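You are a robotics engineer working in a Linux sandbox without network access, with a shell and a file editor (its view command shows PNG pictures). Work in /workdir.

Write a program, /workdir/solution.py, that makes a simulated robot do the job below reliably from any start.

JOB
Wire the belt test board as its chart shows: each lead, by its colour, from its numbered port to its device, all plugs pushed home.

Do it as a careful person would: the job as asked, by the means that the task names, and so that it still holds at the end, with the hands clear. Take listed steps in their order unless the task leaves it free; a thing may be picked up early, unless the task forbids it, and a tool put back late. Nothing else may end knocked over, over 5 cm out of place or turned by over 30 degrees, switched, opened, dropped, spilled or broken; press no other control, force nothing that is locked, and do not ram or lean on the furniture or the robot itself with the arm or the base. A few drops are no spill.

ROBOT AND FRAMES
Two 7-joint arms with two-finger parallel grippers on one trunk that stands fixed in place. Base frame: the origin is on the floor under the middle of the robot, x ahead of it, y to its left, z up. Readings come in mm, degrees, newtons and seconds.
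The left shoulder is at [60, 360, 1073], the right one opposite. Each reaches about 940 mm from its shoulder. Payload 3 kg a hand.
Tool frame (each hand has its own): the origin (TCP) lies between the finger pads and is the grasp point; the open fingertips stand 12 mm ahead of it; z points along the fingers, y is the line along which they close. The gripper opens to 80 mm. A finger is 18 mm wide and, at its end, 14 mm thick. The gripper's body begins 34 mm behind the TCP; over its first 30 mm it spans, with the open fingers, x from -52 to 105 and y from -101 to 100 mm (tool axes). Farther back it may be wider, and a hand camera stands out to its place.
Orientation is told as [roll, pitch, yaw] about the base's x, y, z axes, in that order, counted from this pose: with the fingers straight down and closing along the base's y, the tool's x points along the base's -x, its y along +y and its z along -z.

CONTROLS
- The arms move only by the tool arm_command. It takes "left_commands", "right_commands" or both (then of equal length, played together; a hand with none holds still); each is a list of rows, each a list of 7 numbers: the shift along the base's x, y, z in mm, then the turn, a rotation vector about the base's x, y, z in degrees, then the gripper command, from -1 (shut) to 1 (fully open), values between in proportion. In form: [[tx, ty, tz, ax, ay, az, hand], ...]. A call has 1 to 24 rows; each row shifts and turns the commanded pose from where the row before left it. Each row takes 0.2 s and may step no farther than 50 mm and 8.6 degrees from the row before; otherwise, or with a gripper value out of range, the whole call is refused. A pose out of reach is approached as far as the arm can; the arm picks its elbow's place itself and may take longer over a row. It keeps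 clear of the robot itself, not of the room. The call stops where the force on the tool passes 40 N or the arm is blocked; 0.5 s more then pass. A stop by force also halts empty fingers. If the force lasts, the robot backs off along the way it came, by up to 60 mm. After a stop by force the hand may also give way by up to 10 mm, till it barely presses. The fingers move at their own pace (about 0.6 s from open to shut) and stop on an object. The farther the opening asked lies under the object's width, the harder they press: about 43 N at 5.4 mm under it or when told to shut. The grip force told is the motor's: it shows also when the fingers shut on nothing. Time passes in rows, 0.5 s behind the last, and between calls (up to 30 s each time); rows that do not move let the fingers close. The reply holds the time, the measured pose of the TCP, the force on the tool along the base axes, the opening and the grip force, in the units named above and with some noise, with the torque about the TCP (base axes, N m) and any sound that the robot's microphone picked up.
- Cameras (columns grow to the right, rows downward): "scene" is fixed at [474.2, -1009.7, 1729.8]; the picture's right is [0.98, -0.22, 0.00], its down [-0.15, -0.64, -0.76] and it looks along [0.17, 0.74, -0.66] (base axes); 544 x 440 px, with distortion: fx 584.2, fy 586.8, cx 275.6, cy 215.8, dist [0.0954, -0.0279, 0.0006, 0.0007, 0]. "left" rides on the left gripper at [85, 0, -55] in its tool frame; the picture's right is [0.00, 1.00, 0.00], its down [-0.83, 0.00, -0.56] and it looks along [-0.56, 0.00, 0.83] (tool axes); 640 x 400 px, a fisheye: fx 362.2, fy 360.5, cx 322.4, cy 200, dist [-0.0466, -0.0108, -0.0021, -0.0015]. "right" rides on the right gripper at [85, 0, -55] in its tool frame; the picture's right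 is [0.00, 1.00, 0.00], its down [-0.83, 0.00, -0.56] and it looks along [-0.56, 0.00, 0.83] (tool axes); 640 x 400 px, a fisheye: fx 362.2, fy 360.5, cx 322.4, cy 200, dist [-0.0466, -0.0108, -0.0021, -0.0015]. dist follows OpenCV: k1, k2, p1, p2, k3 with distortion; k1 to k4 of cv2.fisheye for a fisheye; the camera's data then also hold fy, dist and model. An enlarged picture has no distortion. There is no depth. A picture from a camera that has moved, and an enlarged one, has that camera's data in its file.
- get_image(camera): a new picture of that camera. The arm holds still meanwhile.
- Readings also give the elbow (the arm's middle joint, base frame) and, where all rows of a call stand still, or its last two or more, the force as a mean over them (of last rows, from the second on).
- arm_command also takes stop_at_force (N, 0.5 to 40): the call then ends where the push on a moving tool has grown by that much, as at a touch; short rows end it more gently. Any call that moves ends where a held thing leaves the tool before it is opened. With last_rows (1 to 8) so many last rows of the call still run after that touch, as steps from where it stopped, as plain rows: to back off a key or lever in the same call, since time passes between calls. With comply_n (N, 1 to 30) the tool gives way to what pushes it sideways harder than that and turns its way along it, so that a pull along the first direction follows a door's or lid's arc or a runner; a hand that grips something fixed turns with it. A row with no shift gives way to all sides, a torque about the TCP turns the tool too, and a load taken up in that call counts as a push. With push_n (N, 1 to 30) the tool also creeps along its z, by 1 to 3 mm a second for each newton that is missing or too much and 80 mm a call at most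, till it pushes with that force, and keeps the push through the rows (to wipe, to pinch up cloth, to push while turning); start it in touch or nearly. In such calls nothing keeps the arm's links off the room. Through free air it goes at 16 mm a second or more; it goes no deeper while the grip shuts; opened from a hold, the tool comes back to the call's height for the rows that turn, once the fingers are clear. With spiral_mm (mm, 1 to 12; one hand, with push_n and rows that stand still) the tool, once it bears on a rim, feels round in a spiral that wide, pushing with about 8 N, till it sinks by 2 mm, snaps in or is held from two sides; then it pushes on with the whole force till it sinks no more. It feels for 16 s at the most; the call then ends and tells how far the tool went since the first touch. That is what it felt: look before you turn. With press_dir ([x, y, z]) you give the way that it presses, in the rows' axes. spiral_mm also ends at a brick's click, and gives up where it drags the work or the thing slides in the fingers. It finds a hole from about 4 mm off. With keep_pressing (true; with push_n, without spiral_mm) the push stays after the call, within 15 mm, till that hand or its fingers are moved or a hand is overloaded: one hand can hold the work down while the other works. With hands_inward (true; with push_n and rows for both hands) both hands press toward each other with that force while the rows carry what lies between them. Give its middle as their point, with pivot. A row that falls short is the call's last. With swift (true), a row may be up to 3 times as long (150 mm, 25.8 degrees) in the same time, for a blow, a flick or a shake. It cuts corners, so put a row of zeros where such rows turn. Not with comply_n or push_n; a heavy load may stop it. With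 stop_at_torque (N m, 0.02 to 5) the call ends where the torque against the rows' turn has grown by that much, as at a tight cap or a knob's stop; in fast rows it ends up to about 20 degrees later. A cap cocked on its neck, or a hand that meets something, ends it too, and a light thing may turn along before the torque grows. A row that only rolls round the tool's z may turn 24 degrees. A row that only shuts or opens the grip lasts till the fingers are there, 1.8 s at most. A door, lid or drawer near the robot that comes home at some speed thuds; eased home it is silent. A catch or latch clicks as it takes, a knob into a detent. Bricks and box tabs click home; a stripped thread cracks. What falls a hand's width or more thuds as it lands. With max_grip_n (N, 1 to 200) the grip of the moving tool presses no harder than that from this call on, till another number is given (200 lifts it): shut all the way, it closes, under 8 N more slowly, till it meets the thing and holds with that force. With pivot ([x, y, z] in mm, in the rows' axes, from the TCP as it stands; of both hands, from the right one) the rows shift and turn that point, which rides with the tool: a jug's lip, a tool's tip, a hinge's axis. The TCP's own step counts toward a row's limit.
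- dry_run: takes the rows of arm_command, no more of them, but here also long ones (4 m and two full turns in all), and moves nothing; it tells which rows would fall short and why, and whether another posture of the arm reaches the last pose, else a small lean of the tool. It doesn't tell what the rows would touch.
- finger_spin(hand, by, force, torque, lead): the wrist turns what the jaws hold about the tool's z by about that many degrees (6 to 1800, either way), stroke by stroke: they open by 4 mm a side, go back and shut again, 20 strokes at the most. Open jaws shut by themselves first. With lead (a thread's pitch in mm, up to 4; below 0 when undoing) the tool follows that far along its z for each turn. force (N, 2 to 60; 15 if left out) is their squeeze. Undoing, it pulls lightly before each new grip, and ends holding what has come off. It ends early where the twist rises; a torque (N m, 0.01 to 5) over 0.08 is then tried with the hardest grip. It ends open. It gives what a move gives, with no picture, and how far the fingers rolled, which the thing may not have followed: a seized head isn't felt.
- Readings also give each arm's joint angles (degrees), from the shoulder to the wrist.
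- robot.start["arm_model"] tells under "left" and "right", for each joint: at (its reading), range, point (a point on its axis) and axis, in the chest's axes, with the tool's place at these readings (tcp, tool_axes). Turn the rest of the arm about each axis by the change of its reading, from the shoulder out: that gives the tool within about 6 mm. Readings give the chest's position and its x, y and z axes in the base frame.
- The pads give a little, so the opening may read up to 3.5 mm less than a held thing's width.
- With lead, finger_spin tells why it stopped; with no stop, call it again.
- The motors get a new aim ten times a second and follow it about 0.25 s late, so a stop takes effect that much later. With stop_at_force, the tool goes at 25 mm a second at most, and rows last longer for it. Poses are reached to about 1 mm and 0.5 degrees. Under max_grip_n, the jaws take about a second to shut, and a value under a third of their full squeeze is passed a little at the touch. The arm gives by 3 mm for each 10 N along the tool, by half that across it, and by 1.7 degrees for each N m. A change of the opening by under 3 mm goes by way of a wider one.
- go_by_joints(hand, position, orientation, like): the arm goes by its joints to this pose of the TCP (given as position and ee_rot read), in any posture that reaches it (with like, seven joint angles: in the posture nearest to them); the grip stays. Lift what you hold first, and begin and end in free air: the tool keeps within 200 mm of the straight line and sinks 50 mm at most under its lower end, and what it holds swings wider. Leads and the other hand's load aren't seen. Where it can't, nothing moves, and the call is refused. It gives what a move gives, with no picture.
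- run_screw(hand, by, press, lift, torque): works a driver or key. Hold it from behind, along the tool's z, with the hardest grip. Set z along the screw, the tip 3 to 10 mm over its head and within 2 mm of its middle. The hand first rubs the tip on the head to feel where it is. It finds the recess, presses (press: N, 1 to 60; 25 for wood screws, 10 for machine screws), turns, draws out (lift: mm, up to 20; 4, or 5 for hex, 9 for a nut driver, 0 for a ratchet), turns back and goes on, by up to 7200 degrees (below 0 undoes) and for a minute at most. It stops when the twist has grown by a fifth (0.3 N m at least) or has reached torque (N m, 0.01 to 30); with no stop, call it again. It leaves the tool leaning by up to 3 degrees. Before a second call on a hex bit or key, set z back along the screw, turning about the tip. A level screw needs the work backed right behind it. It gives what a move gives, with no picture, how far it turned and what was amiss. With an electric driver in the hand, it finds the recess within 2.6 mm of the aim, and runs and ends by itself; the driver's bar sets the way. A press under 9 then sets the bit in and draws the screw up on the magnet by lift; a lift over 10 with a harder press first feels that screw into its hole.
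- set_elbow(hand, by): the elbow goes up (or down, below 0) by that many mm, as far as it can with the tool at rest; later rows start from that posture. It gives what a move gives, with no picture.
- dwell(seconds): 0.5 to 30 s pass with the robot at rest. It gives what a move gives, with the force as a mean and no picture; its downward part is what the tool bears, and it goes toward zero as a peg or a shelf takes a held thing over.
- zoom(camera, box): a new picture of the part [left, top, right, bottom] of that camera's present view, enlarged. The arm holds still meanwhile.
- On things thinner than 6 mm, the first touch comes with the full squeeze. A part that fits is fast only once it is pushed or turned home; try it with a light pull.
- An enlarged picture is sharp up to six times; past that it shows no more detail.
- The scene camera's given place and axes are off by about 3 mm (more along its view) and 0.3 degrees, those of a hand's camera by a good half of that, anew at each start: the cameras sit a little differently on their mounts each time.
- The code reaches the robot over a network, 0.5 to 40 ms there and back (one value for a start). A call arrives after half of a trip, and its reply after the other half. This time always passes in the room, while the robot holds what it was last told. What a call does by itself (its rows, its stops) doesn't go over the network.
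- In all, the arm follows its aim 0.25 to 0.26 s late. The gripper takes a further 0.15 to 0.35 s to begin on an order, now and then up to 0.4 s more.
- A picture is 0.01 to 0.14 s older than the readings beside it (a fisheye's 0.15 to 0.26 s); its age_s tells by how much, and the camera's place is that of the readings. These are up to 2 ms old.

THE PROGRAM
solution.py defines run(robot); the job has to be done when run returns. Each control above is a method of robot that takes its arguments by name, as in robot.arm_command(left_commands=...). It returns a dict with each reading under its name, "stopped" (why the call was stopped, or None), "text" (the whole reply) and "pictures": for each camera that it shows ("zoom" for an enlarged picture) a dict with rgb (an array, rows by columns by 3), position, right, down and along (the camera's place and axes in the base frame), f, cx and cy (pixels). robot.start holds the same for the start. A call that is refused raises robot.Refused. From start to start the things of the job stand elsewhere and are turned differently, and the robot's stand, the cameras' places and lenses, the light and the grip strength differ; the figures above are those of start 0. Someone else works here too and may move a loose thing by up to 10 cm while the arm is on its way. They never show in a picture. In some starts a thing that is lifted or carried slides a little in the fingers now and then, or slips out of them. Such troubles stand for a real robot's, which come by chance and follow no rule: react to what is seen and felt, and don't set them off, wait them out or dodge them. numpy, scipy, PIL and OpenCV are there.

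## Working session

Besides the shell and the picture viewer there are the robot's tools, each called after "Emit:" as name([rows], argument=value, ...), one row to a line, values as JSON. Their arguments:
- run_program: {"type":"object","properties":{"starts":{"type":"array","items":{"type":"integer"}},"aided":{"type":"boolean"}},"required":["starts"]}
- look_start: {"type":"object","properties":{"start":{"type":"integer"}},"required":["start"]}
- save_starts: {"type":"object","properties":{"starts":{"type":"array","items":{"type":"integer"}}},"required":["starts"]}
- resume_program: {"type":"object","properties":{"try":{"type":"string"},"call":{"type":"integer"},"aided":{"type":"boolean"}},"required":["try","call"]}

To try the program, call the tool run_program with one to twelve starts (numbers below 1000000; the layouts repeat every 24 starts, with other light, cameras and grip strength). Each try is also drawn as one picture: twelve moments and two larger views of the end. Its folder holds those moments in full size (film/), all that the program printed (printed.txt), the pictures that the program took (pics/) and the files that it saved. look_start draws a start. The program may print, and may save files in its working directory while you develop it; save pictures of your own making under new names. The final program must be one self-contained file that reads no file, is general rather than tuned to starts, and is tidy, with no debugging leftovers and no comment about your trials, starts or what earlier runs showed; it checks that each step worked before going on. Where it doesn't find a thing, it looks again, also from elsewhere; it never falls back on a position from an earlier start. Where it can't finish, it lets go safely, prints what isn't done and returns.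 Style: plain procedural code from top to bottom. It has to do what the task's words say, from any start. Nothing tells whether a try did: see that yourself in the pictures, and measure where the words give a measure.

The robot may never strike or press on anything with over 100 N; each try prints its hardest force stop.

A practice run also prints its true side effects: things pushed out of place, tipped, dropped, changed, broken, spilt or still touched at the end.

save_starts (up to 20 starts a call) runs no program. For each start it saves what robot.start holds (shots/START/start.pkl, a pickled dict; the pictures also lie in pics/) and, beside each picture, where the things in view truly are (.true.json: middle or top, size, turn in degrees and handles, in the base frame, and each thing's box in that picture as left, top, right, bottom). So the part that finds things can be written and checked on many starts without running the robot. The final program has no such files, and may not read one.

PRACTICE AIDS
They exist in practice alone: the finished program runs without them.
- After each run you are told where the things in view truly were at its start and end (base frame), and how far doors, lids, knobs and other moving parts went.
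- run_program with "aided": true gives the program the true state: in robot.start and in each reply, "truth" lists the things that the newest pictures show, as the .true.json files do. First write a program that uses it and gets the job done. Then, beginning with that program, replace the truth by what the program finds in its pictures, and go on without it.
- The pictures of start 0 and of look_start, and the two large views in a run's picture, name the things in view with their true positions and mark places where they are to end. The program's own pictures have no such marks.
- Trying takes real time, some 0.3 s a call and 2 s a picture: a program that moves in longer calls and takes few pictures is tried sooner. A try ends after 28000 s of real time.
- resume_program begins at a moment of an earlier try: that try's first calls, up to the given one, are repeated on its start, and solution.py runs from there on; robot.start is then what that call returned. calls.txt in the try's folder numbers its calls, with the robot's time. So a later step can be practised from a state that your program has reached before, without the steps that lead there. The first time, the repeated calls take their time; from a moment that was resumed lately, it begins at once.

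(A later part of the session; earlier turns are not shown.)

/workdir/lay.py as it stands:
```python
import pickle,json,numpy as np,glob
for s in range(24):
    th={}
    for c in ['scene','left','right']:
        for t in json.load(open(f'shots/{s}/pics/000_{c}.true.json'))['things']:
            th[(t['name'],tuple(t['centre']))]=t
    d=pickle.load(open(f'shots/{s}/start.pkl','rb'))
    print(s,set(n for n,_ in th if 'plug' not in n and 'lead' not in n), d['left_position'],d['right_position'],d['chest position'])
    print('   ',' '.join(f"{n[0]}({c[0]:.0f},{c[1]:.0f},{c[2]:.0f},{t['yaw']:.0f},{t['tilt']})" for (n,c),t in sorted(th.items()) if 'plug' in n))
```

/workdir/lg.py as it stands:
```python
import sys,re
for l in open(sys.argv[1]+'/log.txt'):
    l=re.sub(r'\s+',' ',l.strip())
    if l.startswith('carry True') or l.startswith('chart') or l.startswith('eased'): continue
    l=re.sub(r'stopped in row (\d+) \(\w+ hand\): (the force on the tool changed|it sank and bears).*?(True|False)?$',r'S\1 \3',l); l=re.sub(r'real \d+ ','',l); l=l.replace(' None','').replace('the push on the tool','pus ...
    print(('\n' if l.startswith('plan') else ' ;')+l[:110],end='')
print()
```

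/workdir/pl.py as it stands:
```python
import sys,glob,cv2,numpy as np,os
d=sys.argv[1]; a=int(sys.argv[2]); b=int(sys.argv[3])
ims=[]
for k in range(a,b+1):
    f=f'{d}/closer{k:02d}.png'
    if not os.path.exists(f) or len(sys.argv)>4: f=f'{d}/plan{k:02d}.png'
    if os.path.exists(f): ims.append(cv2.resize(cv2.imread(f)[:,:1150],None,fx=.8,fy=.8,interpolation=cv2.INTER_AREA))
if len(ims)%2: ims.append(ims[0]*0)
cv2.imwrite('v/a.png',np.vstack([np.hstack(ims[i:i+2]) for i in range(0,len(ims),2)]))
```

View /workdir/v/a.png

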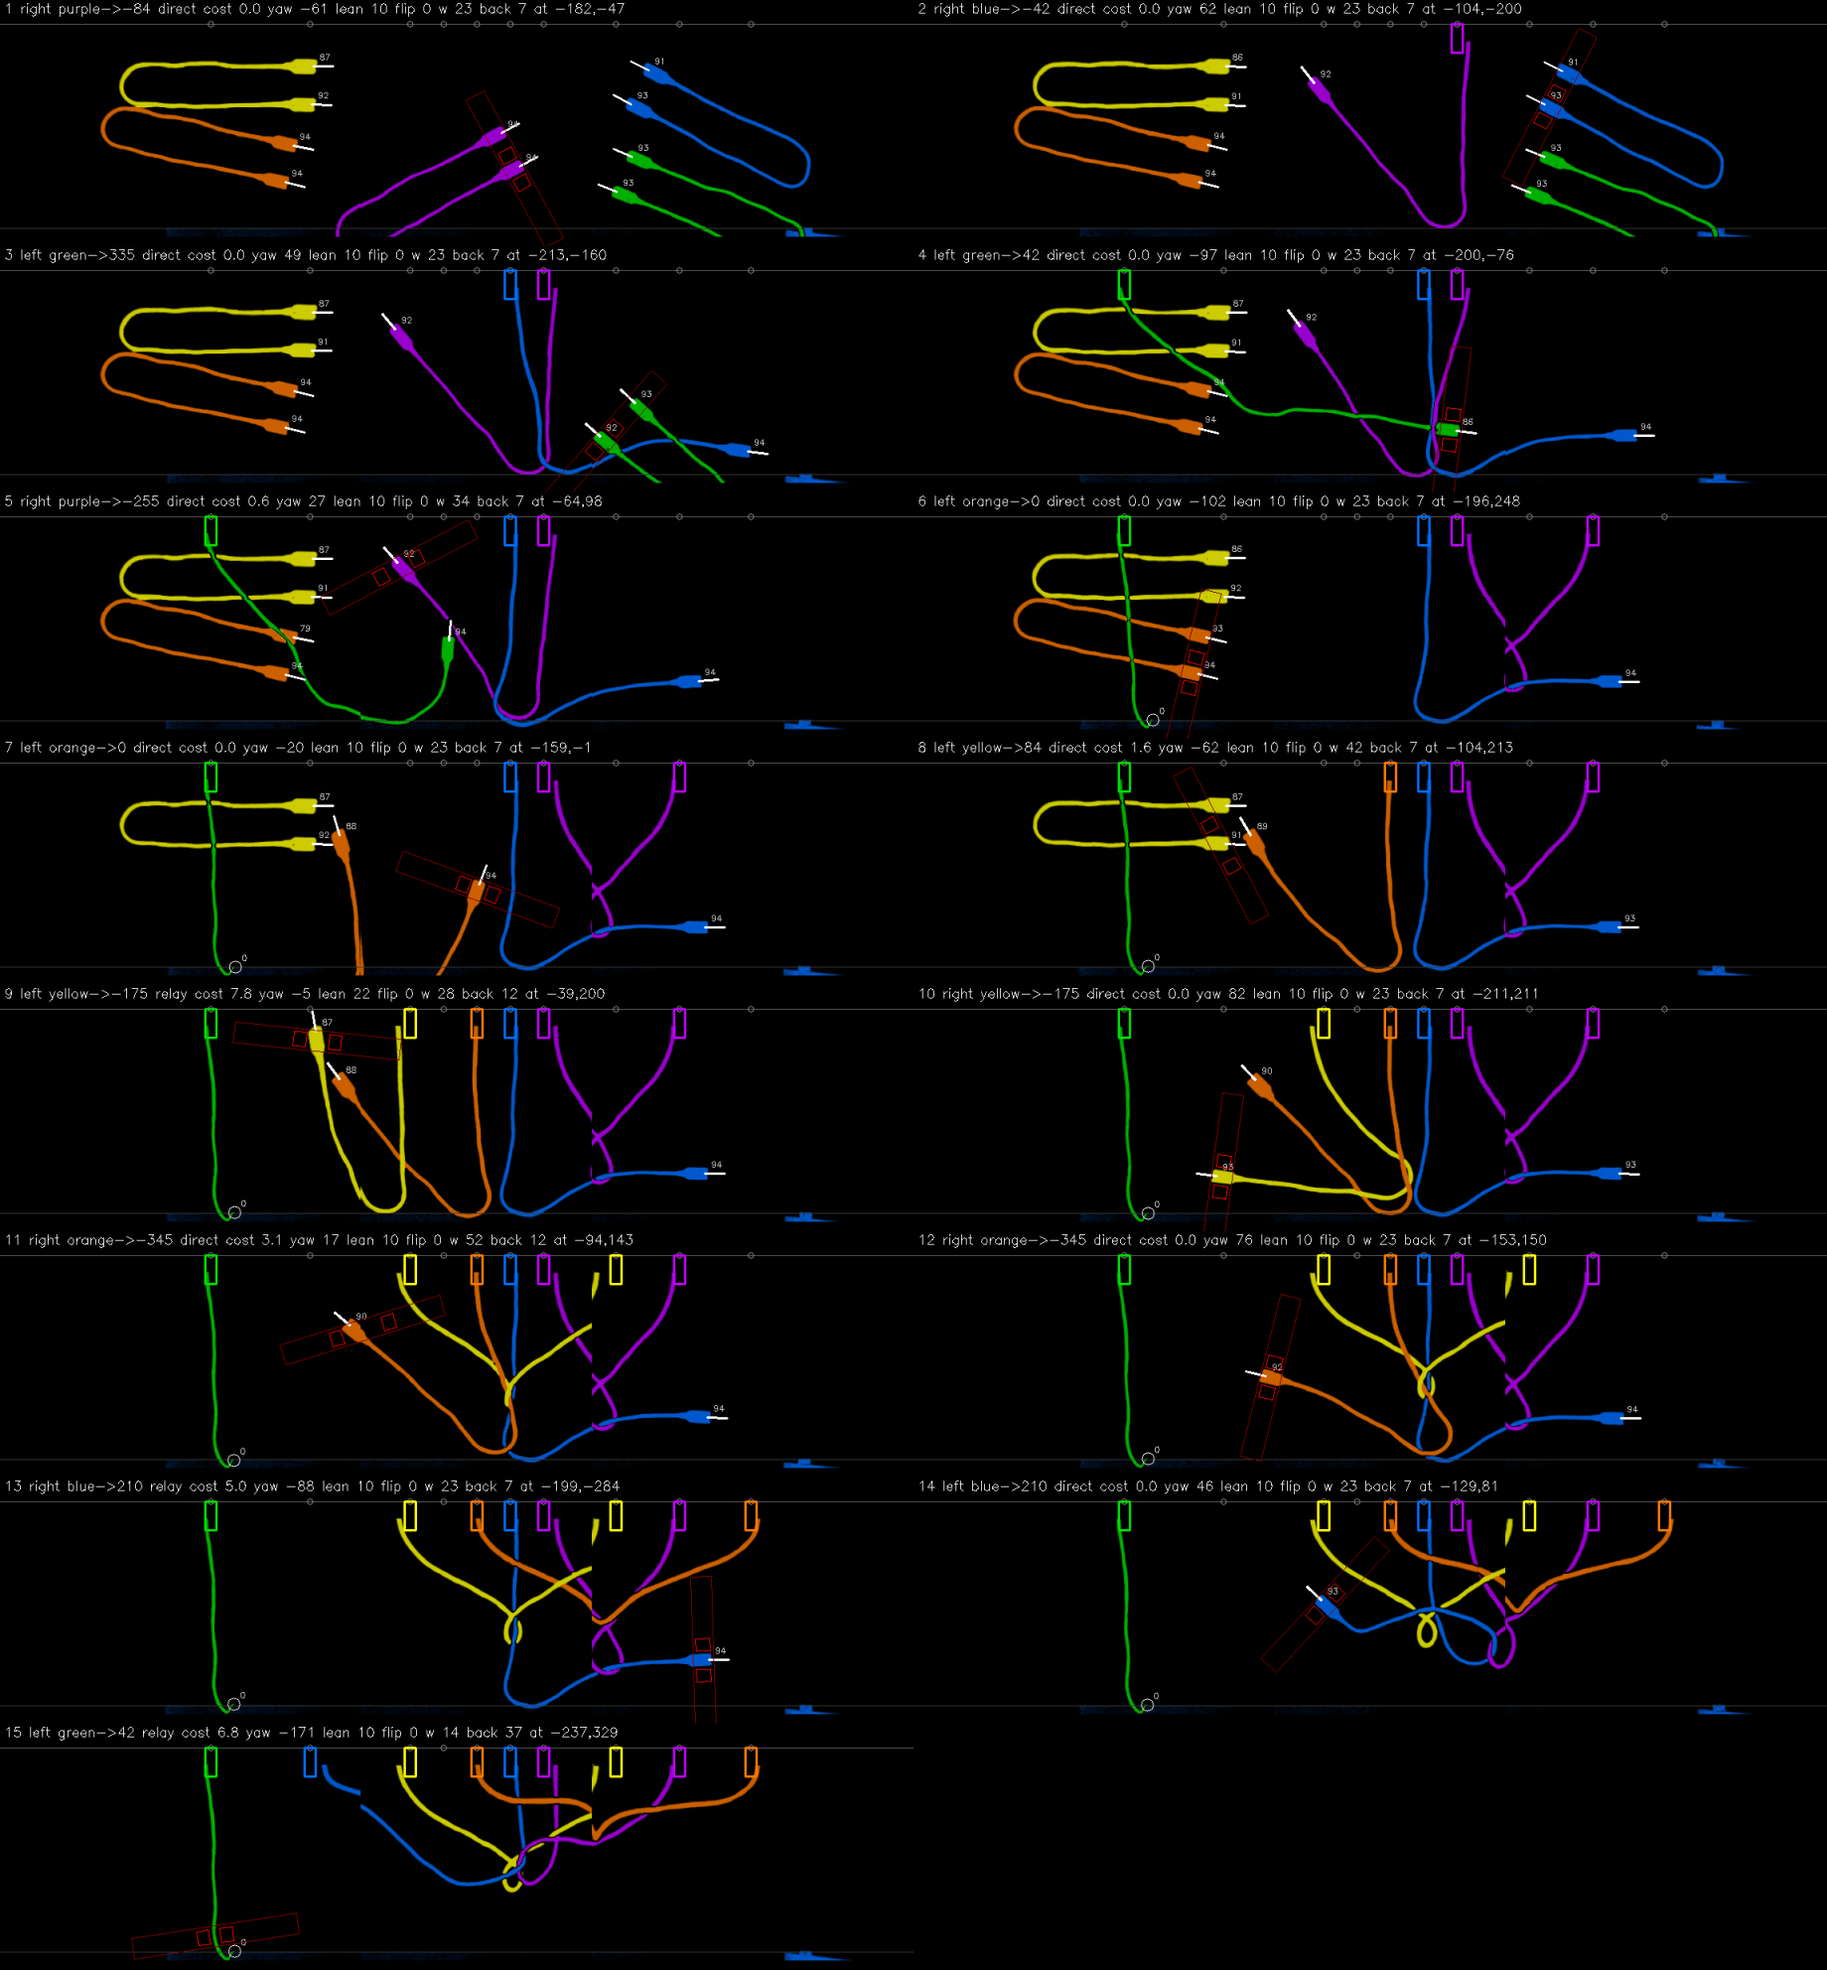

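```bash
cd /workdir && python3 pl.py runs/014_start13 1 20 p; python3 lay.py | cut -c1-330
```

```text
0 set() [508.4, 212.6, 1044.9] [460.1, -244.1, 1057.9] [0.1, -0.2, 1073.0]
    b(683,-196,747,153,90) b(725,-217,747,152,90) g(573,-178,747,-23,90) g(617,-196,747,-23,90) o(586,242,747,-12,90) o(632,231,747,167,90) p(605,-53,747,-152,90) p(647,-30,747,-152,90) y(683,208,747,-1,90) y(731,207,747,178,90)
1 set() [580.0, 284.8, 1110.4] [582.0, -228.5, 1049.8] [0.2, 0.0, 1072.9]
    b(679,-243,747,-146,90) b(719,-217,747,-149,90) g(559,-183,747,19,90) g(607,-187,747,-4,90) o(678,97,747,0,90) o(726,96,747,180,90) p(641,-44,747,-14,90) p(687,-56,747,165,90) y(687,225,747,35,90) y(726,252,747,-146,90)
2 set() [562.4, 139.6, 1035.2] [599.0, -360.7, 1087.9] [-0.1, 0.1, 1073.3]
    b(676,-249,747,165,90) b(722,-261,747,164,90) g(583,-254,747,0,90) g(630,-261,747,-8,90) o(609,153,747,1,90) o(657,153,747,0,90) p(585,-83,747,0,90) p(632,-83,747,179,90) y(698,130,747,-22,90) y(742,112,747,157,90)
3 set() [493.4, 220.1, 1073.6] [644.1, -270.6, 1100.1] [-0.1, -0.0, 1073.1]
    b(707,-183,747,146,90) b(732,-232,747,154,90) g(570,-258,747,-167,90) g(619,-257,747,-170,90) o(578,223,747,-9,90) o(625,215,747,170,90) p(572,-52,747,-146,90) p(611,-24,747,-143,90) y(691,128,747,9,90) y(738,135,747,-172,90)
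4 set() [614.0, 206.6, 1077.8] [570.2, -259.3, 1013.1] [-0.0, -0.1, 1073.1]
    b(673,-250,747,175,90) b(721,-251,747,175,90) g(576,-253,747,15,90) g(618,-248,747,15,90) o(573,184,747,-9,90) o(620,176,747,170,90) p(649,-53,747,18,90) p(695,-39,747,-163,90) y(691,206,747,-37,90) y(729,177,747,142,90)
5 set() [484.4, 297.0, 1029.1] [507.6, -159.2, 1062.9] [0.0, 0.1, 1073.1]
    b(696,-135,747,172,90) b(743,-142,747,171,90) g(579,-175,747,-18,90) g(625,-190,747,-18,90) o(684,181,747,174,90) o(731,176,747,174,90) p(635,-22,747,17,90) p(681,-9,747,-164,90) y(674,259,747,19,90) y(723,273,748,-96,89)
6 set() [541.6, 183.3, 1028.1] [587.3, -240.1, 1018.9] [0.1, 0.0, 1073.1]
    b(684,-291,747,-163,90) b(729,-276,747,-163,90) g(592,-287,747,26,90) g(640,-285,747,3,90) o(577,159,747,3,90) o(625,161,747,-178,90) p(678,-108,747,12,90) p(724,-98,747,-169,90) y(688,190,747,-6,90) y(735,184,747,173,90)
7 set() [625.7, 273.6, 1032.2] [531.5, -245.8, 1084.3] [0.0, -0.1, 1073.0]
    b(688,-278,748,166,90) b(731,-292,747,-19,90) g(586,-282,747,-3,90) g(635,-251,747,8,90) o(683,70,747,2,90) o(731,72,747,-178,90) p(614,-155,747,23,90) p(658,-136,747,-158,90) y(692,148,748,53,91) y(738,158,747,-168,90)
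8 set() [596.9, 308.2, 1072.9] [590.4, -218.7, 1070.7] [-0.1, -0.1, 1073.1]
    b(668,-256,747,-165,90) b(715,-243,747,-166,90) g(581,-188,747,18,90) g(629,-180,747,10,90) o(689,102,747,177,90) o(736,99,747,176,90) p(701,-62,747,-12,90) p(747,-72,747,168,90) y(678,207,747,-10,90) y(706,209,747,-19,90)
9 set() [648.9, 219.2, 1044.6] [504.2, -196.5, 1039.7] [-0.1, -0.1, 1072.9]
    b(690,-217,747,171,90) b(737,-225,747,170,90) g(576,-211,747,-16,90) g(622,-225,747,-16,90) o(650,289,747,-7,90) o(698,283,747,172,90) p(625,-4,747,-33,90) p(665,-30,747,146,90) y(674,174,747,7,90) y(721,180,747,-173,90)
10 set() [528.4, 277.4, 1035.2] [656.1, -213.4, 1040.1] [0.2, 0.1, 1073.0]
    b(690,-186,747,-155,90) b(733,-166,747,25,90) g(569,-169,747,40,90) g(615,-155,747,17,90) o(563,254,747,5,90) o(611,258,747,-176,90) p(578,86,747,-11,90) p(624,76,747,168,90) y(669,309,747,156,90) y(713,290,747,157,90)
11 set() [618.7, 176.5, 1074.6] [585.6, -367.4, 1055.1] [-0.2, -0.0, 1073.1]
    b(701,-231,747,-170,90) b(748,-222,747,-170,90) g(582,-314,747,32,90) g(629,-307,747,10,90) o(575,144,747,-11,90) o(621,134,747,168,90) p(639,-66,747,-17,90) p(685,-80,747,162,90) y(696,218,747,-22,90) y(741,200,747,158,90)
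12 set() [515.3, 228.2, 1034.7] [484.0, -242.1, 1117.5] [-0.1, -0.1, 1073.0]
    b(686,-267,747,-160,90) b(731,-250,747,-161,90) g(577,-201,747,122,90) g(623,-214,747,-14,90) o(603,273,747,-15,90) o(649,260,747,163,90) p(694,-51,747,17,90) p(740,-37,747,-164,90) y(698,176,747,164,90) y(736,158,747,159,90)
13 set() [526.9, 216.9, 1095.5] [588.6, -283.0, 1078.5] [0.1, -0.0, 1073.1]
    b(677,-225,747,-179,90) b(725,-223,747,-180,90) g(578,-177,747,-12,90) g(624,-188,747,-13,90) o(592,243,747,20,90) o(637,258,747,-162,90) p(662,0,747,-29,90) p(704,-23,747,150,90) y(682,157,747,-1,90) y(729,156,747,179,90)
14 set() [584.5, 194.7, 1101.5] [584.2, -286.6, 1017.3] [0.0, -0.0, 1073.1]
    b(697,-277,747,-151,90) b(739,-254,747,-152,90) g(588,-242,747,27,90) g(633,-226,747,20,90) o(585,239,747,0,90) o(633,238,747,178,90) p(606,-50,747,15,90) p(652,-38,747,-166,90) y(680,97,747,4,90) y(727,99,747,-177,90)
15 set() [576.1, 276.4, 1092.8] [585.6, -184.5, 1101.9] [0.2, 0.1, 1072.8]
    b(676,-219,747,-173,90) b(723,-213,747,-174,90) g(572,-177,747,-8,90) g(619,-186,747,-11,90) o(651,286,747,-5,90) o(698,281,747,173,90) p(605,-107,747,-151,90) p(647,-83,747,-151,90) y(700,117,747,-17,90) y(745,103,747,162,90)
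16 set() [615.2, 271.3, 1076.8] [599.4, -312.8, 1091.6] [-0.1, -0.0, 1073.1]
    b(685,-249,747,-164,90) b(731,-235,747,-164,90) g(576,-245,747,-20,90) g(621,-261,747,-20,90) o(597,195,748,-150,91) o(635,220,747,-151,90) p(693,-51,747,20,90) p(738,-35,747,-160,90) y(677,154,747,-162,90) y(722,171,747,-160,90)
17 set() [575.5, 230.3, 1091.3] [613.1, -310.9, 1027.4] [-0.0, -0.0, 1073.0]
    b(677,-239,747,-157,90) b(721,-220,747,-158,90) g(568,-192,747,31,90) g(616,-186,747,8,90) o(697,150,747,-33,90) o(737,123,747,146,90) p(573,-71,747,-5,90) p(620,-76,747,174,90) y(699,272,747,-34,90) y(738,244,747,145,90)
18 set() [525.0, 283.0, 1115.6] [545.7, -132.2, 1115.7] [-0.1, -0.0, 1073.1]
    b(679,-78,747,172,90) b(727,-84,747,171,90) g(696,-182,747,169,90) g(743,-191,747,169,90) o(582,366,747,-5,90) o(629,361,747,174,90) p(575,53,747,-35,90) p(614,25,747,144,90) y(674,333,747,3,90) y(721,335,747,-178,90)
19 set() [520.0, 217.9, 1048.5] [630.9, -236.9, 1055.6] [-0.0, 0.1, 1072.9]
    b(686,-224,747,-164,90) b(731,-211,747,-165,90) g(584,-199,747,-17,90) g(629,-214,747,-18,90) o(681,120,747,2,90) o(729,121,747,-179,90) p(619,-92,747,10,90) p(666,-84,747,-171,90) y(697,227,747,39,90) y(735,257,747,-143,90)
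20 set() [574.1, 288.7, 1017.5] [578.1, -301.7, 1056.8] [0.1, 0.0, 1073.0]
    b(651,-175,747,-13,90) b(693,-191,747,-20,90) g(560,-192,747,171,90) g(607,-210,748,-166,89) o(565,202,747,4,90) o(613,205,747,-177,90) p(597,-109,747,18,90) p(643,-95,747,-163,90) y(695,182,747,17,90) y(741,196,747,-164,90)
21 set() [461.3, 247.5, 1019.5] [552.1, -176.9, 1115.5] [-0.2, 0.0, 1073.0]
    b(677,-193,747,-15,90) b(724,-206,747,-14,90) g(702,-116,747,170,90) g(749,-124,747,-9,90) o(573,235,747,6,90) o(621,240,747,-175,90) p(652,-52,747,14,90) p(699,-41,747,-167,90) y(685,131,747,-14,90) y(731,119,747,166,90)
22 set() [492.4, 183.6, 1105.2] [573.6, -208.3, 1019.0] [-0.1, 0.1, 1073.0]
    b(697,-224,747,166,90) b(744,-235,747,165,90) g(578,-194,747,-13,90) g(625,-206,747,-13,90) o(581,231,747,-33,90) o(621,204,747,146,90) p(563,-2,747,3,90) p(611,0,747,-178,90) y(694,109,747,28,90) y(735,131,747,-152,90)
23 set() [622.8, 241.8, 1027.6] [566.4, -290.4, 1031.4] [-0.1, -0.0, 1073.0]
    b(670,-272,747,168,90) b(717,-282,747,167,90) g(572,-287,747,161,90) g(619,-299,747,-14,90) o(589,218,747,1,90) o(636,218,747,180,90) p(664,-66,747,0,90) p(711,-66,747,180,90) y(678,188,747,-20,90) y(722,172,747,159,90)
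```

View /workdir/v/a.png

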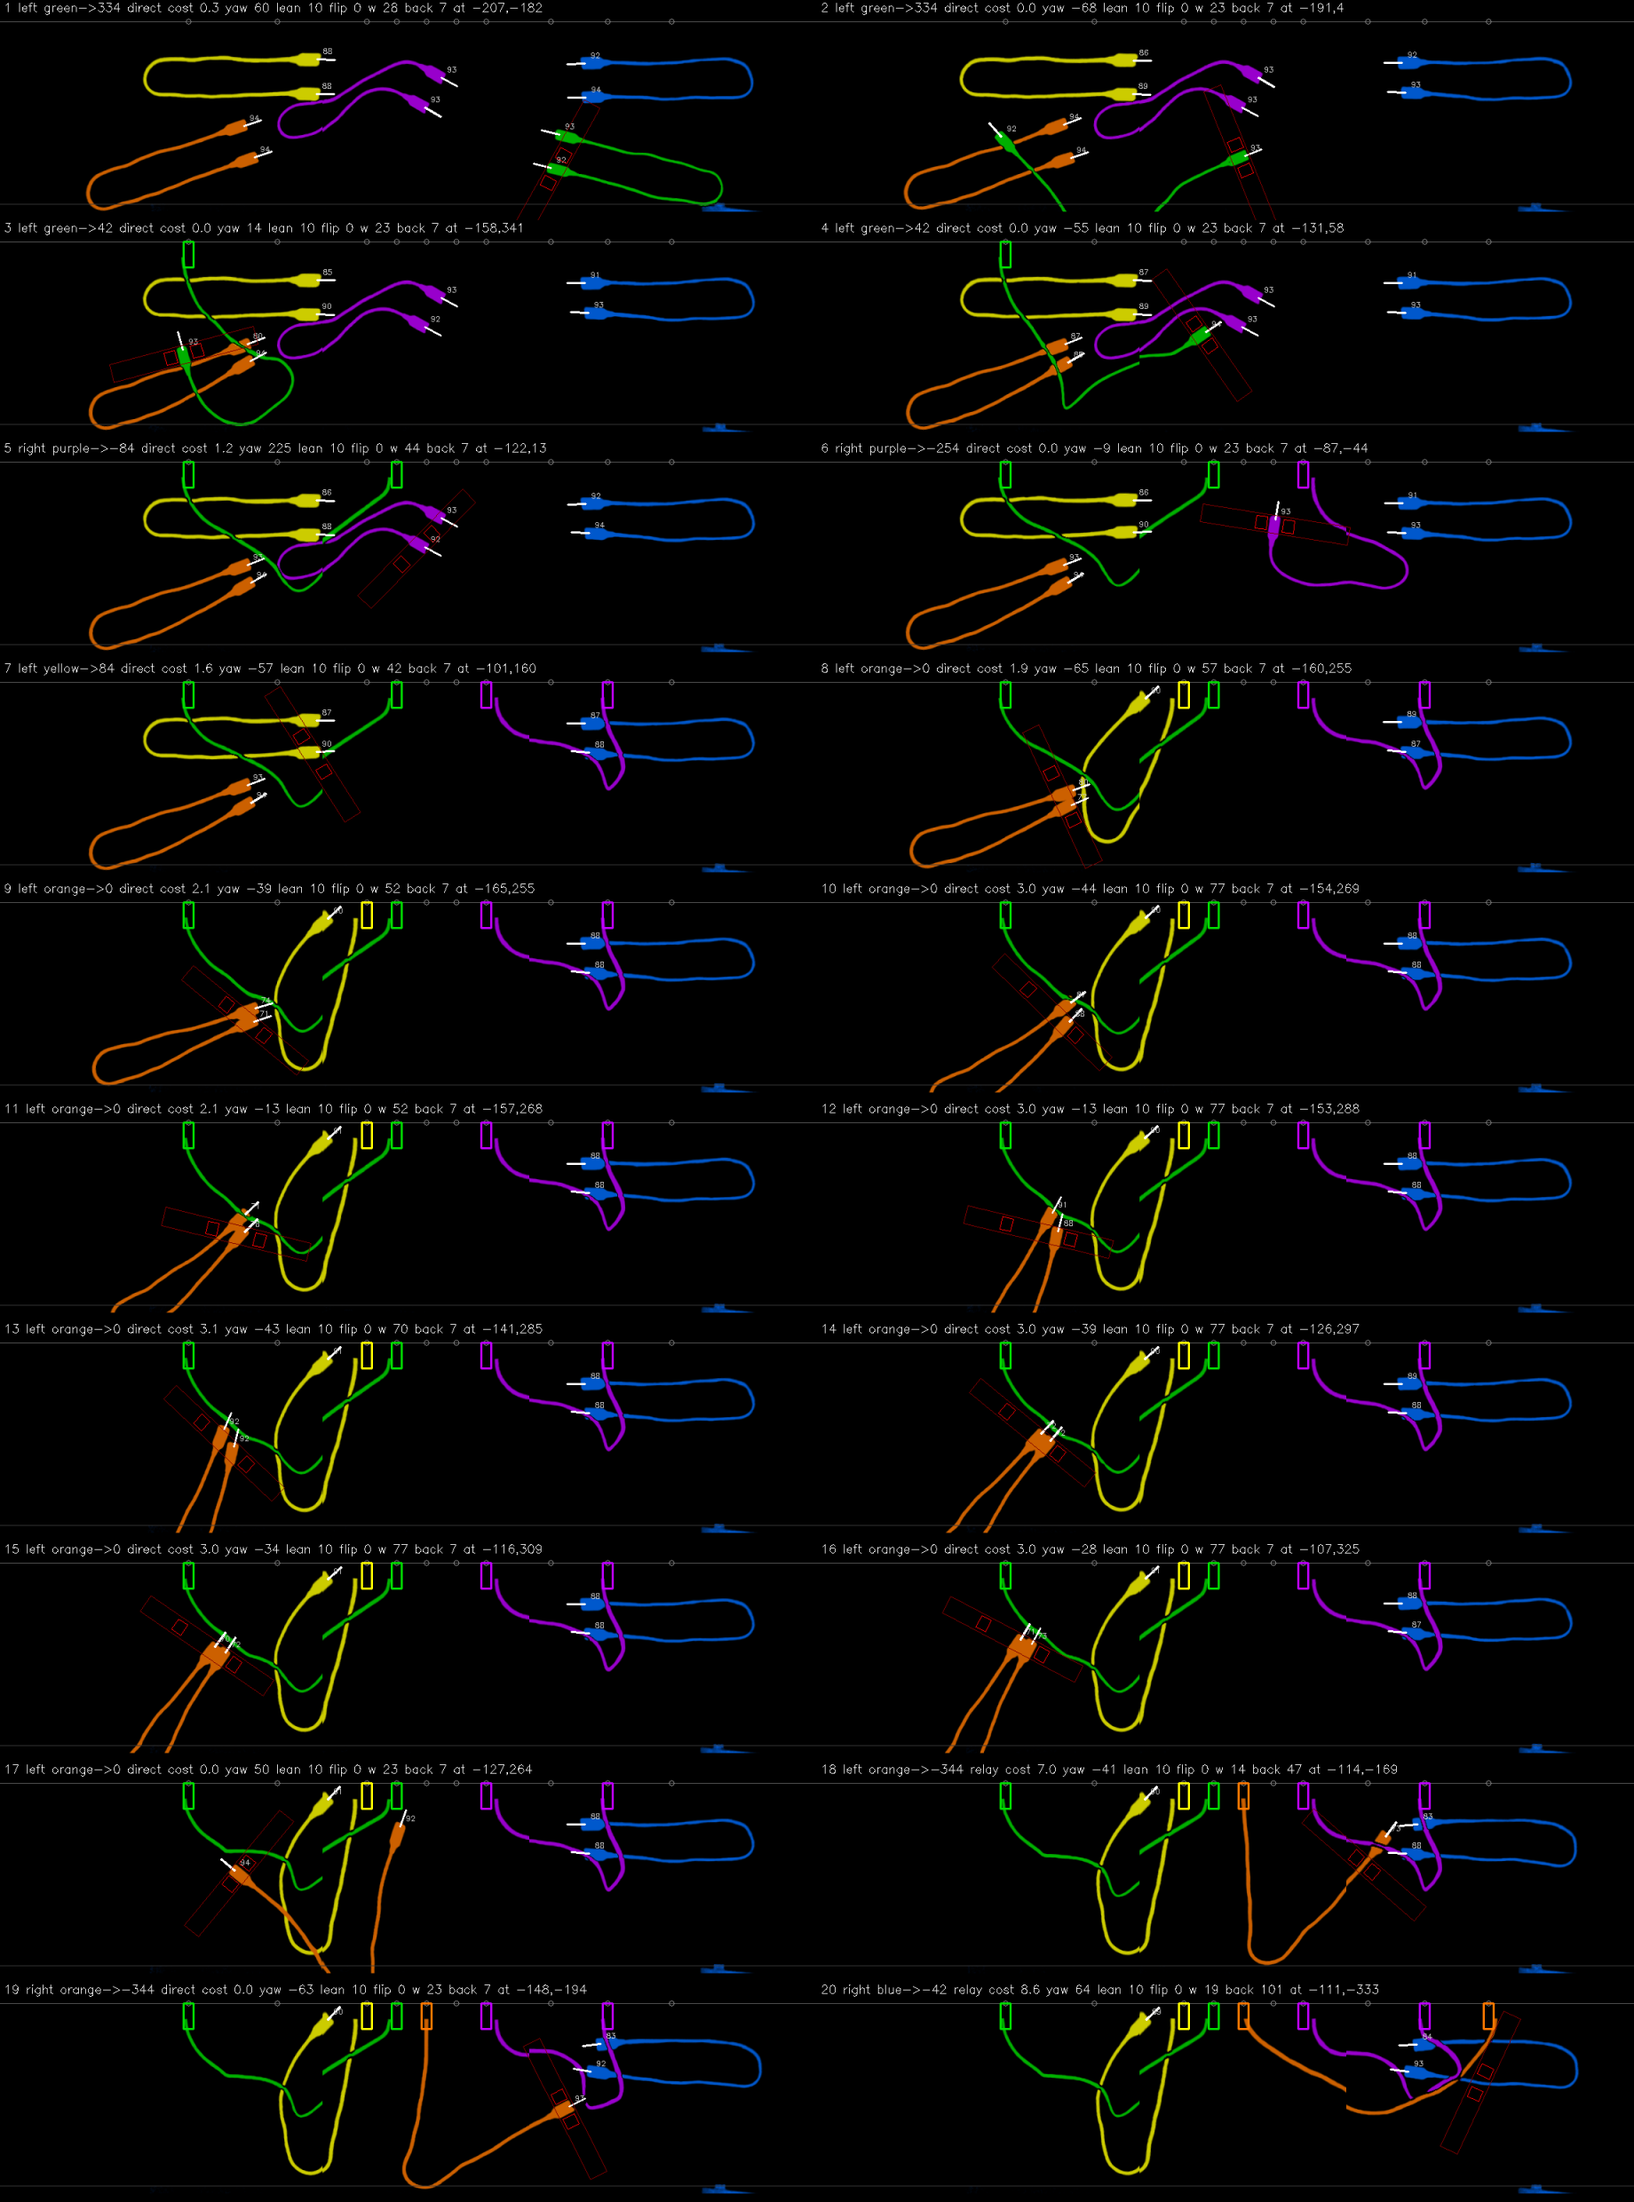

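```bash
cd /workdir && python3 lg.py runs/014_start13 | sed -n '20,32p'; grep -n "plan 27" -A8 runs/014_start13/log.txt | cut -c1-200; head -3 runs/014_start13/calls.txt; awk '{print}' runs/014_start13/calls.txt | wc -l; python3 - <<'E'
import cv2,numpy as np
a=[cv2.imread(f'/workdir/runs/014_start13/{n}.png')[:,500:1150] for n in ('plan26','closer26','plan27','closer27','plan28','closer28')]
cv2.imwrite('/workdir/v/a.png',np.vstack([np.hstack(a[i:i+2]) for i in (0,2,4)]))
E
```

```text
plan 19 t=752 right orange->-344 direct cost 0.0 yaw -63 lean 10 flip 0 w 23 back 7 at -148,-194 ;closer 19 t=759 right orange->-344 direct cost 0.0 yaw -65 lean 10 flip 0 w 23 back 7 at -147,-201 ;lowered -0.5 [-0.4 0.4 -1.4] S12  ;shut 14.3 21.5 [0.1 0.1 0.5] [-147.7 -202. 13.5] ;held [-5.52 0.37 2.4 3.62 0.04] 1.0 0.06 ;enter [ 3.8 0.4 -0.3] [-1.7 1.5 -1.1] ;push [11.3 0.7 -0.2] [-1.6 1.6 -0.4] S12 True ;push [11.4 0.7 -0.1] [-2.7 1.8 0.3] S5 True ;push [11.4 0.6 -0.2] [-1.5 -0.4 -0.1] S5 True
plan 20 t=799 right blue->-42 relay cost 8.6 yaw 64 lean 10 flip 0 w 19 back 101 at -111,-333 ;closer 20 t=804 right blue->-42 relay cost 8.6 yaw 64 lean 10 flip 0 w 19 back 101 at -110,-333 spot -184,-64, ;lowered -0.3 [-0.9 0.6 0.3] S12  ;shut 3.9 22.1 [-0. 0.1 0. ] [-110.2 -333.3 13.7]
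plan 21 t=833 right blue->-42 direct cost 0.0 yaw 133 lean 10 flip 0 w 23 back 7 at -229,-90 ;closer 21 t=841 right blue->-42 direct cost 0.0 yaw 133 lean 10 flip 0 w 23 back 7 at -234,-86 ;lowered -0.4 [ 0.1 -0.3 0.8] S12  ;shut 14.2 21.5 [0.9 0.7 0.7] [-233.9 -86.7 14.5] ;held [-3.12 0.26 -0.89 -1.41 0.4 ] 1.0 0.07 ;enter [ 3.3 0.9 -0.4] [-2.6 2.7 1.2] ;push [11.8 0.8 -0.5] [-13.9 -1.8 3.1] True
plan 22 t=879 right blue->209 relay cost 8.7 yaw -30 lean 10 flip 0 w 19 back 47 at -76,-260 ;closer 22 t=884 right blue->209 relay cost 13.6 yaw -21 lean 10 flip 0 w 14 back 65 at -97,-253 spot -148,256, ;lowered 3.8 [-0. 0.2 1.5] S8 
plan 23 t=901 left yellow->-174 relay cost 7.4 yaw -22 lean 10 flip 0 w 19 back 47 at -60,171 ;closer 23 t=905 left yellow->-174 relay cost 7.4 yaw -22 lean 10 flip 0 w 19 back 47 at -56,169 spot -160,-48, ;lowered -0.3 [-0.4 -0.4 -0.1] S12  ;shut 3.4 21.9 [-0.5 0.7 0.3] [-56.9 169.6 13.8]
plan 24 t=933 right yellow->-174 direct cost 0.0 yaw -61 lean 10 flip 0 w 23 back 7 at -174,-48 ;closer 24 t=938 right yellow->-174 direct cost 0.0 yaw -63 lean 10 flip 0 w 23 back 7 at -175,-51 ;lowered -0.3 [-0.1 0.8 0. ] S12  ;shut 13.7 22.7 [-0.7 1.2 0.1] [-175.2 -51.4 13.7] ;held [-3.89 0.09 0.5 -0.17 -0.36] 1.0 0.07 ;enter [ 3.7 -0.1 -0.5] [-4. 2.1 1.1] ;push [11.4 0.2 -0.2] [-0.7 0.8 -0.3] S12 True ;push [11.4 0.2 -0.3] [-0.8 0.7 0.1] S5 True ;push [11.3 0.2 -0.3] [-0.5 0.3 0.7] S5 True
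plan 25 t=978 right blue->209 relay cost 13.5 yaw -6 lean 10 flip 0 w 19 back 47 at -76,-257 ;closer 25 t=982 none
plan 26 t=989 right blue->209 relay cost 17.7 yaw 10 lean 22 flip 0 w 42 back 38 at -67,-269 ;closer 26 t=993 right blue->209 relay cost 12.9 yaw -5 lean 22 flip 0 w 35 back 38 at -66,-269 spot -136,240,7 ;lowered 3.8 [0.9 1.1 1.6] S9 
plan 27 t=1009 right blue->209 relay cost 20.1 yaw 3 lean 10 flip 0 w 42 back 38 at -73,-273 ;closer 27 t=1013 right blue->209 relay cost 17.7 yaw -11 lean 22 flip 0 w 35 back 38 at -72,-273 spot -136,240 ;lowered 4.0 [0.1 0. 1.2] S3 
plan 28 t=1028 right blue->209 relay cost 23.3 yaw -7 lean 22 flip 0 w 26 back 38 at -71,-271 ;closer 28 t=1033 right blue->209 relay cost 21.0 yaw 6 lean 10 flip 0 w 70 back 38 at -66,-290 spot -148,240,7 ;lowered 9.8 [-0.2 1.4 3.4] S6 
plan 29 t=1049 right blue->209 relay cost 18.4 yaw 20 lean 10 flip 0 w 49 back 83 at -106,-238 ;closer 29 t=1053 right blue->209 relay cost 18.5 yaw 30 lean 10 flip 0 w 79 back 83 at -106,-237 spot -148,240 ;lowered -0.4 [-0.6 -0.5 2.4] S12  ;shut 3.6 21.8 [ 0.3 -0.8 -0.5] [-106.7 -237. 14.7]
plan 30 t=1086 left blue->209 direct cost 2.9 yaw 35 lean 10 flip 0 w 28 back 7 at -123,209 ;closer 30 t=1090 left blue->209 direct cost 3.4 yaw 34 lean 10 flip 0 w 28 back 12 at -123,209 ;lowered 3.8 [-0. 0.3 1.9] S10  ;shut 14.1 21.8 [ 0.6 -0.2 1.5] [-123.5 209.6 18.3] ;held [ 0.51 -0.02 -4.71 -1.68 1.03] 1.0 0.07 ;enter [ 3.3 0.5 -0.1] [-1.8 0.9 -0.3] ;push [ 8.2 0.7 -0.8] [-0.5 -0.8 -0.8] S11 False ;push [ 8.4 0.9 -1. ] [-1.7 0.7 -0.6] S7 False ;push [ 8.6 0.8 -1.7] [ 0.1 1.4 -4.4] S7 False ;held [-0.07 -0.15 -4.58 -0.12 0.63] 1.0 0.07 ;enter [ 3.9 0.4 -0.2] [-2.6 0.5 1.2] ;push [12.5 0.5 -0.2] [-13.6 1.6 2.9] True ;end {'orange': [np.float64(0.0), np.float64(-344.7381890610056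)], 'yellow': [np.float64(84.0), np.float64(-174
181:plan 27 t=1009 real 1819 right blue->209 relay cost 20.1 yaw 3 lean 10 flip 0 w 42 back 38 at -73,-273
182-closer 27 t=1013 real 1824 right blue->209 relay cost 17.7 yaw -11 lean 22 flip 0 w 35 back 38 at -72,-273 spot -136,240,75
183-lowered 4.0 [0.1 0.  1.2] stopped in row 3 (right hand): the force on the tool changed by as much as was asked; the commanded pose now lies on the row's line, as far along as the tool got
184-plan 28 t=1028 real 1856 right blue->209 relay cost 23.3 yaw -7 lean 22 flip 0 w 26 back 38 at -71,-271
185-closer 28 t=1033 real 1862 right blue->209 relay cost 21.0 yaw 6 lean 10 flip 0 w 70 back 38 at -66,-290 spot -148,240,75
186-lowered 9.8 [-0.2  1.4  3.4] stopped in row 6 (right hand): the force on the tool changed by as much as was asked; the commanded pose now lies on the row's line, as far along as the tool got
187-plan 29 t=1049 real 1892 right blue->209 relay cost 18.4 yaw 20 lean 10 flip 0 w 49 back 83 at -106,-238
188-closer 29 t=1053 real 1898 right blue->209 relay cost 18.5 yaw 30 lean 10 flip 0 w 79 back 83 at -106,-237 spot -148,240,75
189-lowered -0.4 [-0.6 -0.5  2.4] stopped in row 12 (right hand): the force on the tool changed by as much as was asked; the commanded pose now lies on the row's line, as far along as the tool got
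1 1.6 s arm_command
2 3.7 s arm_command
3 3.7 s get_image
711
```

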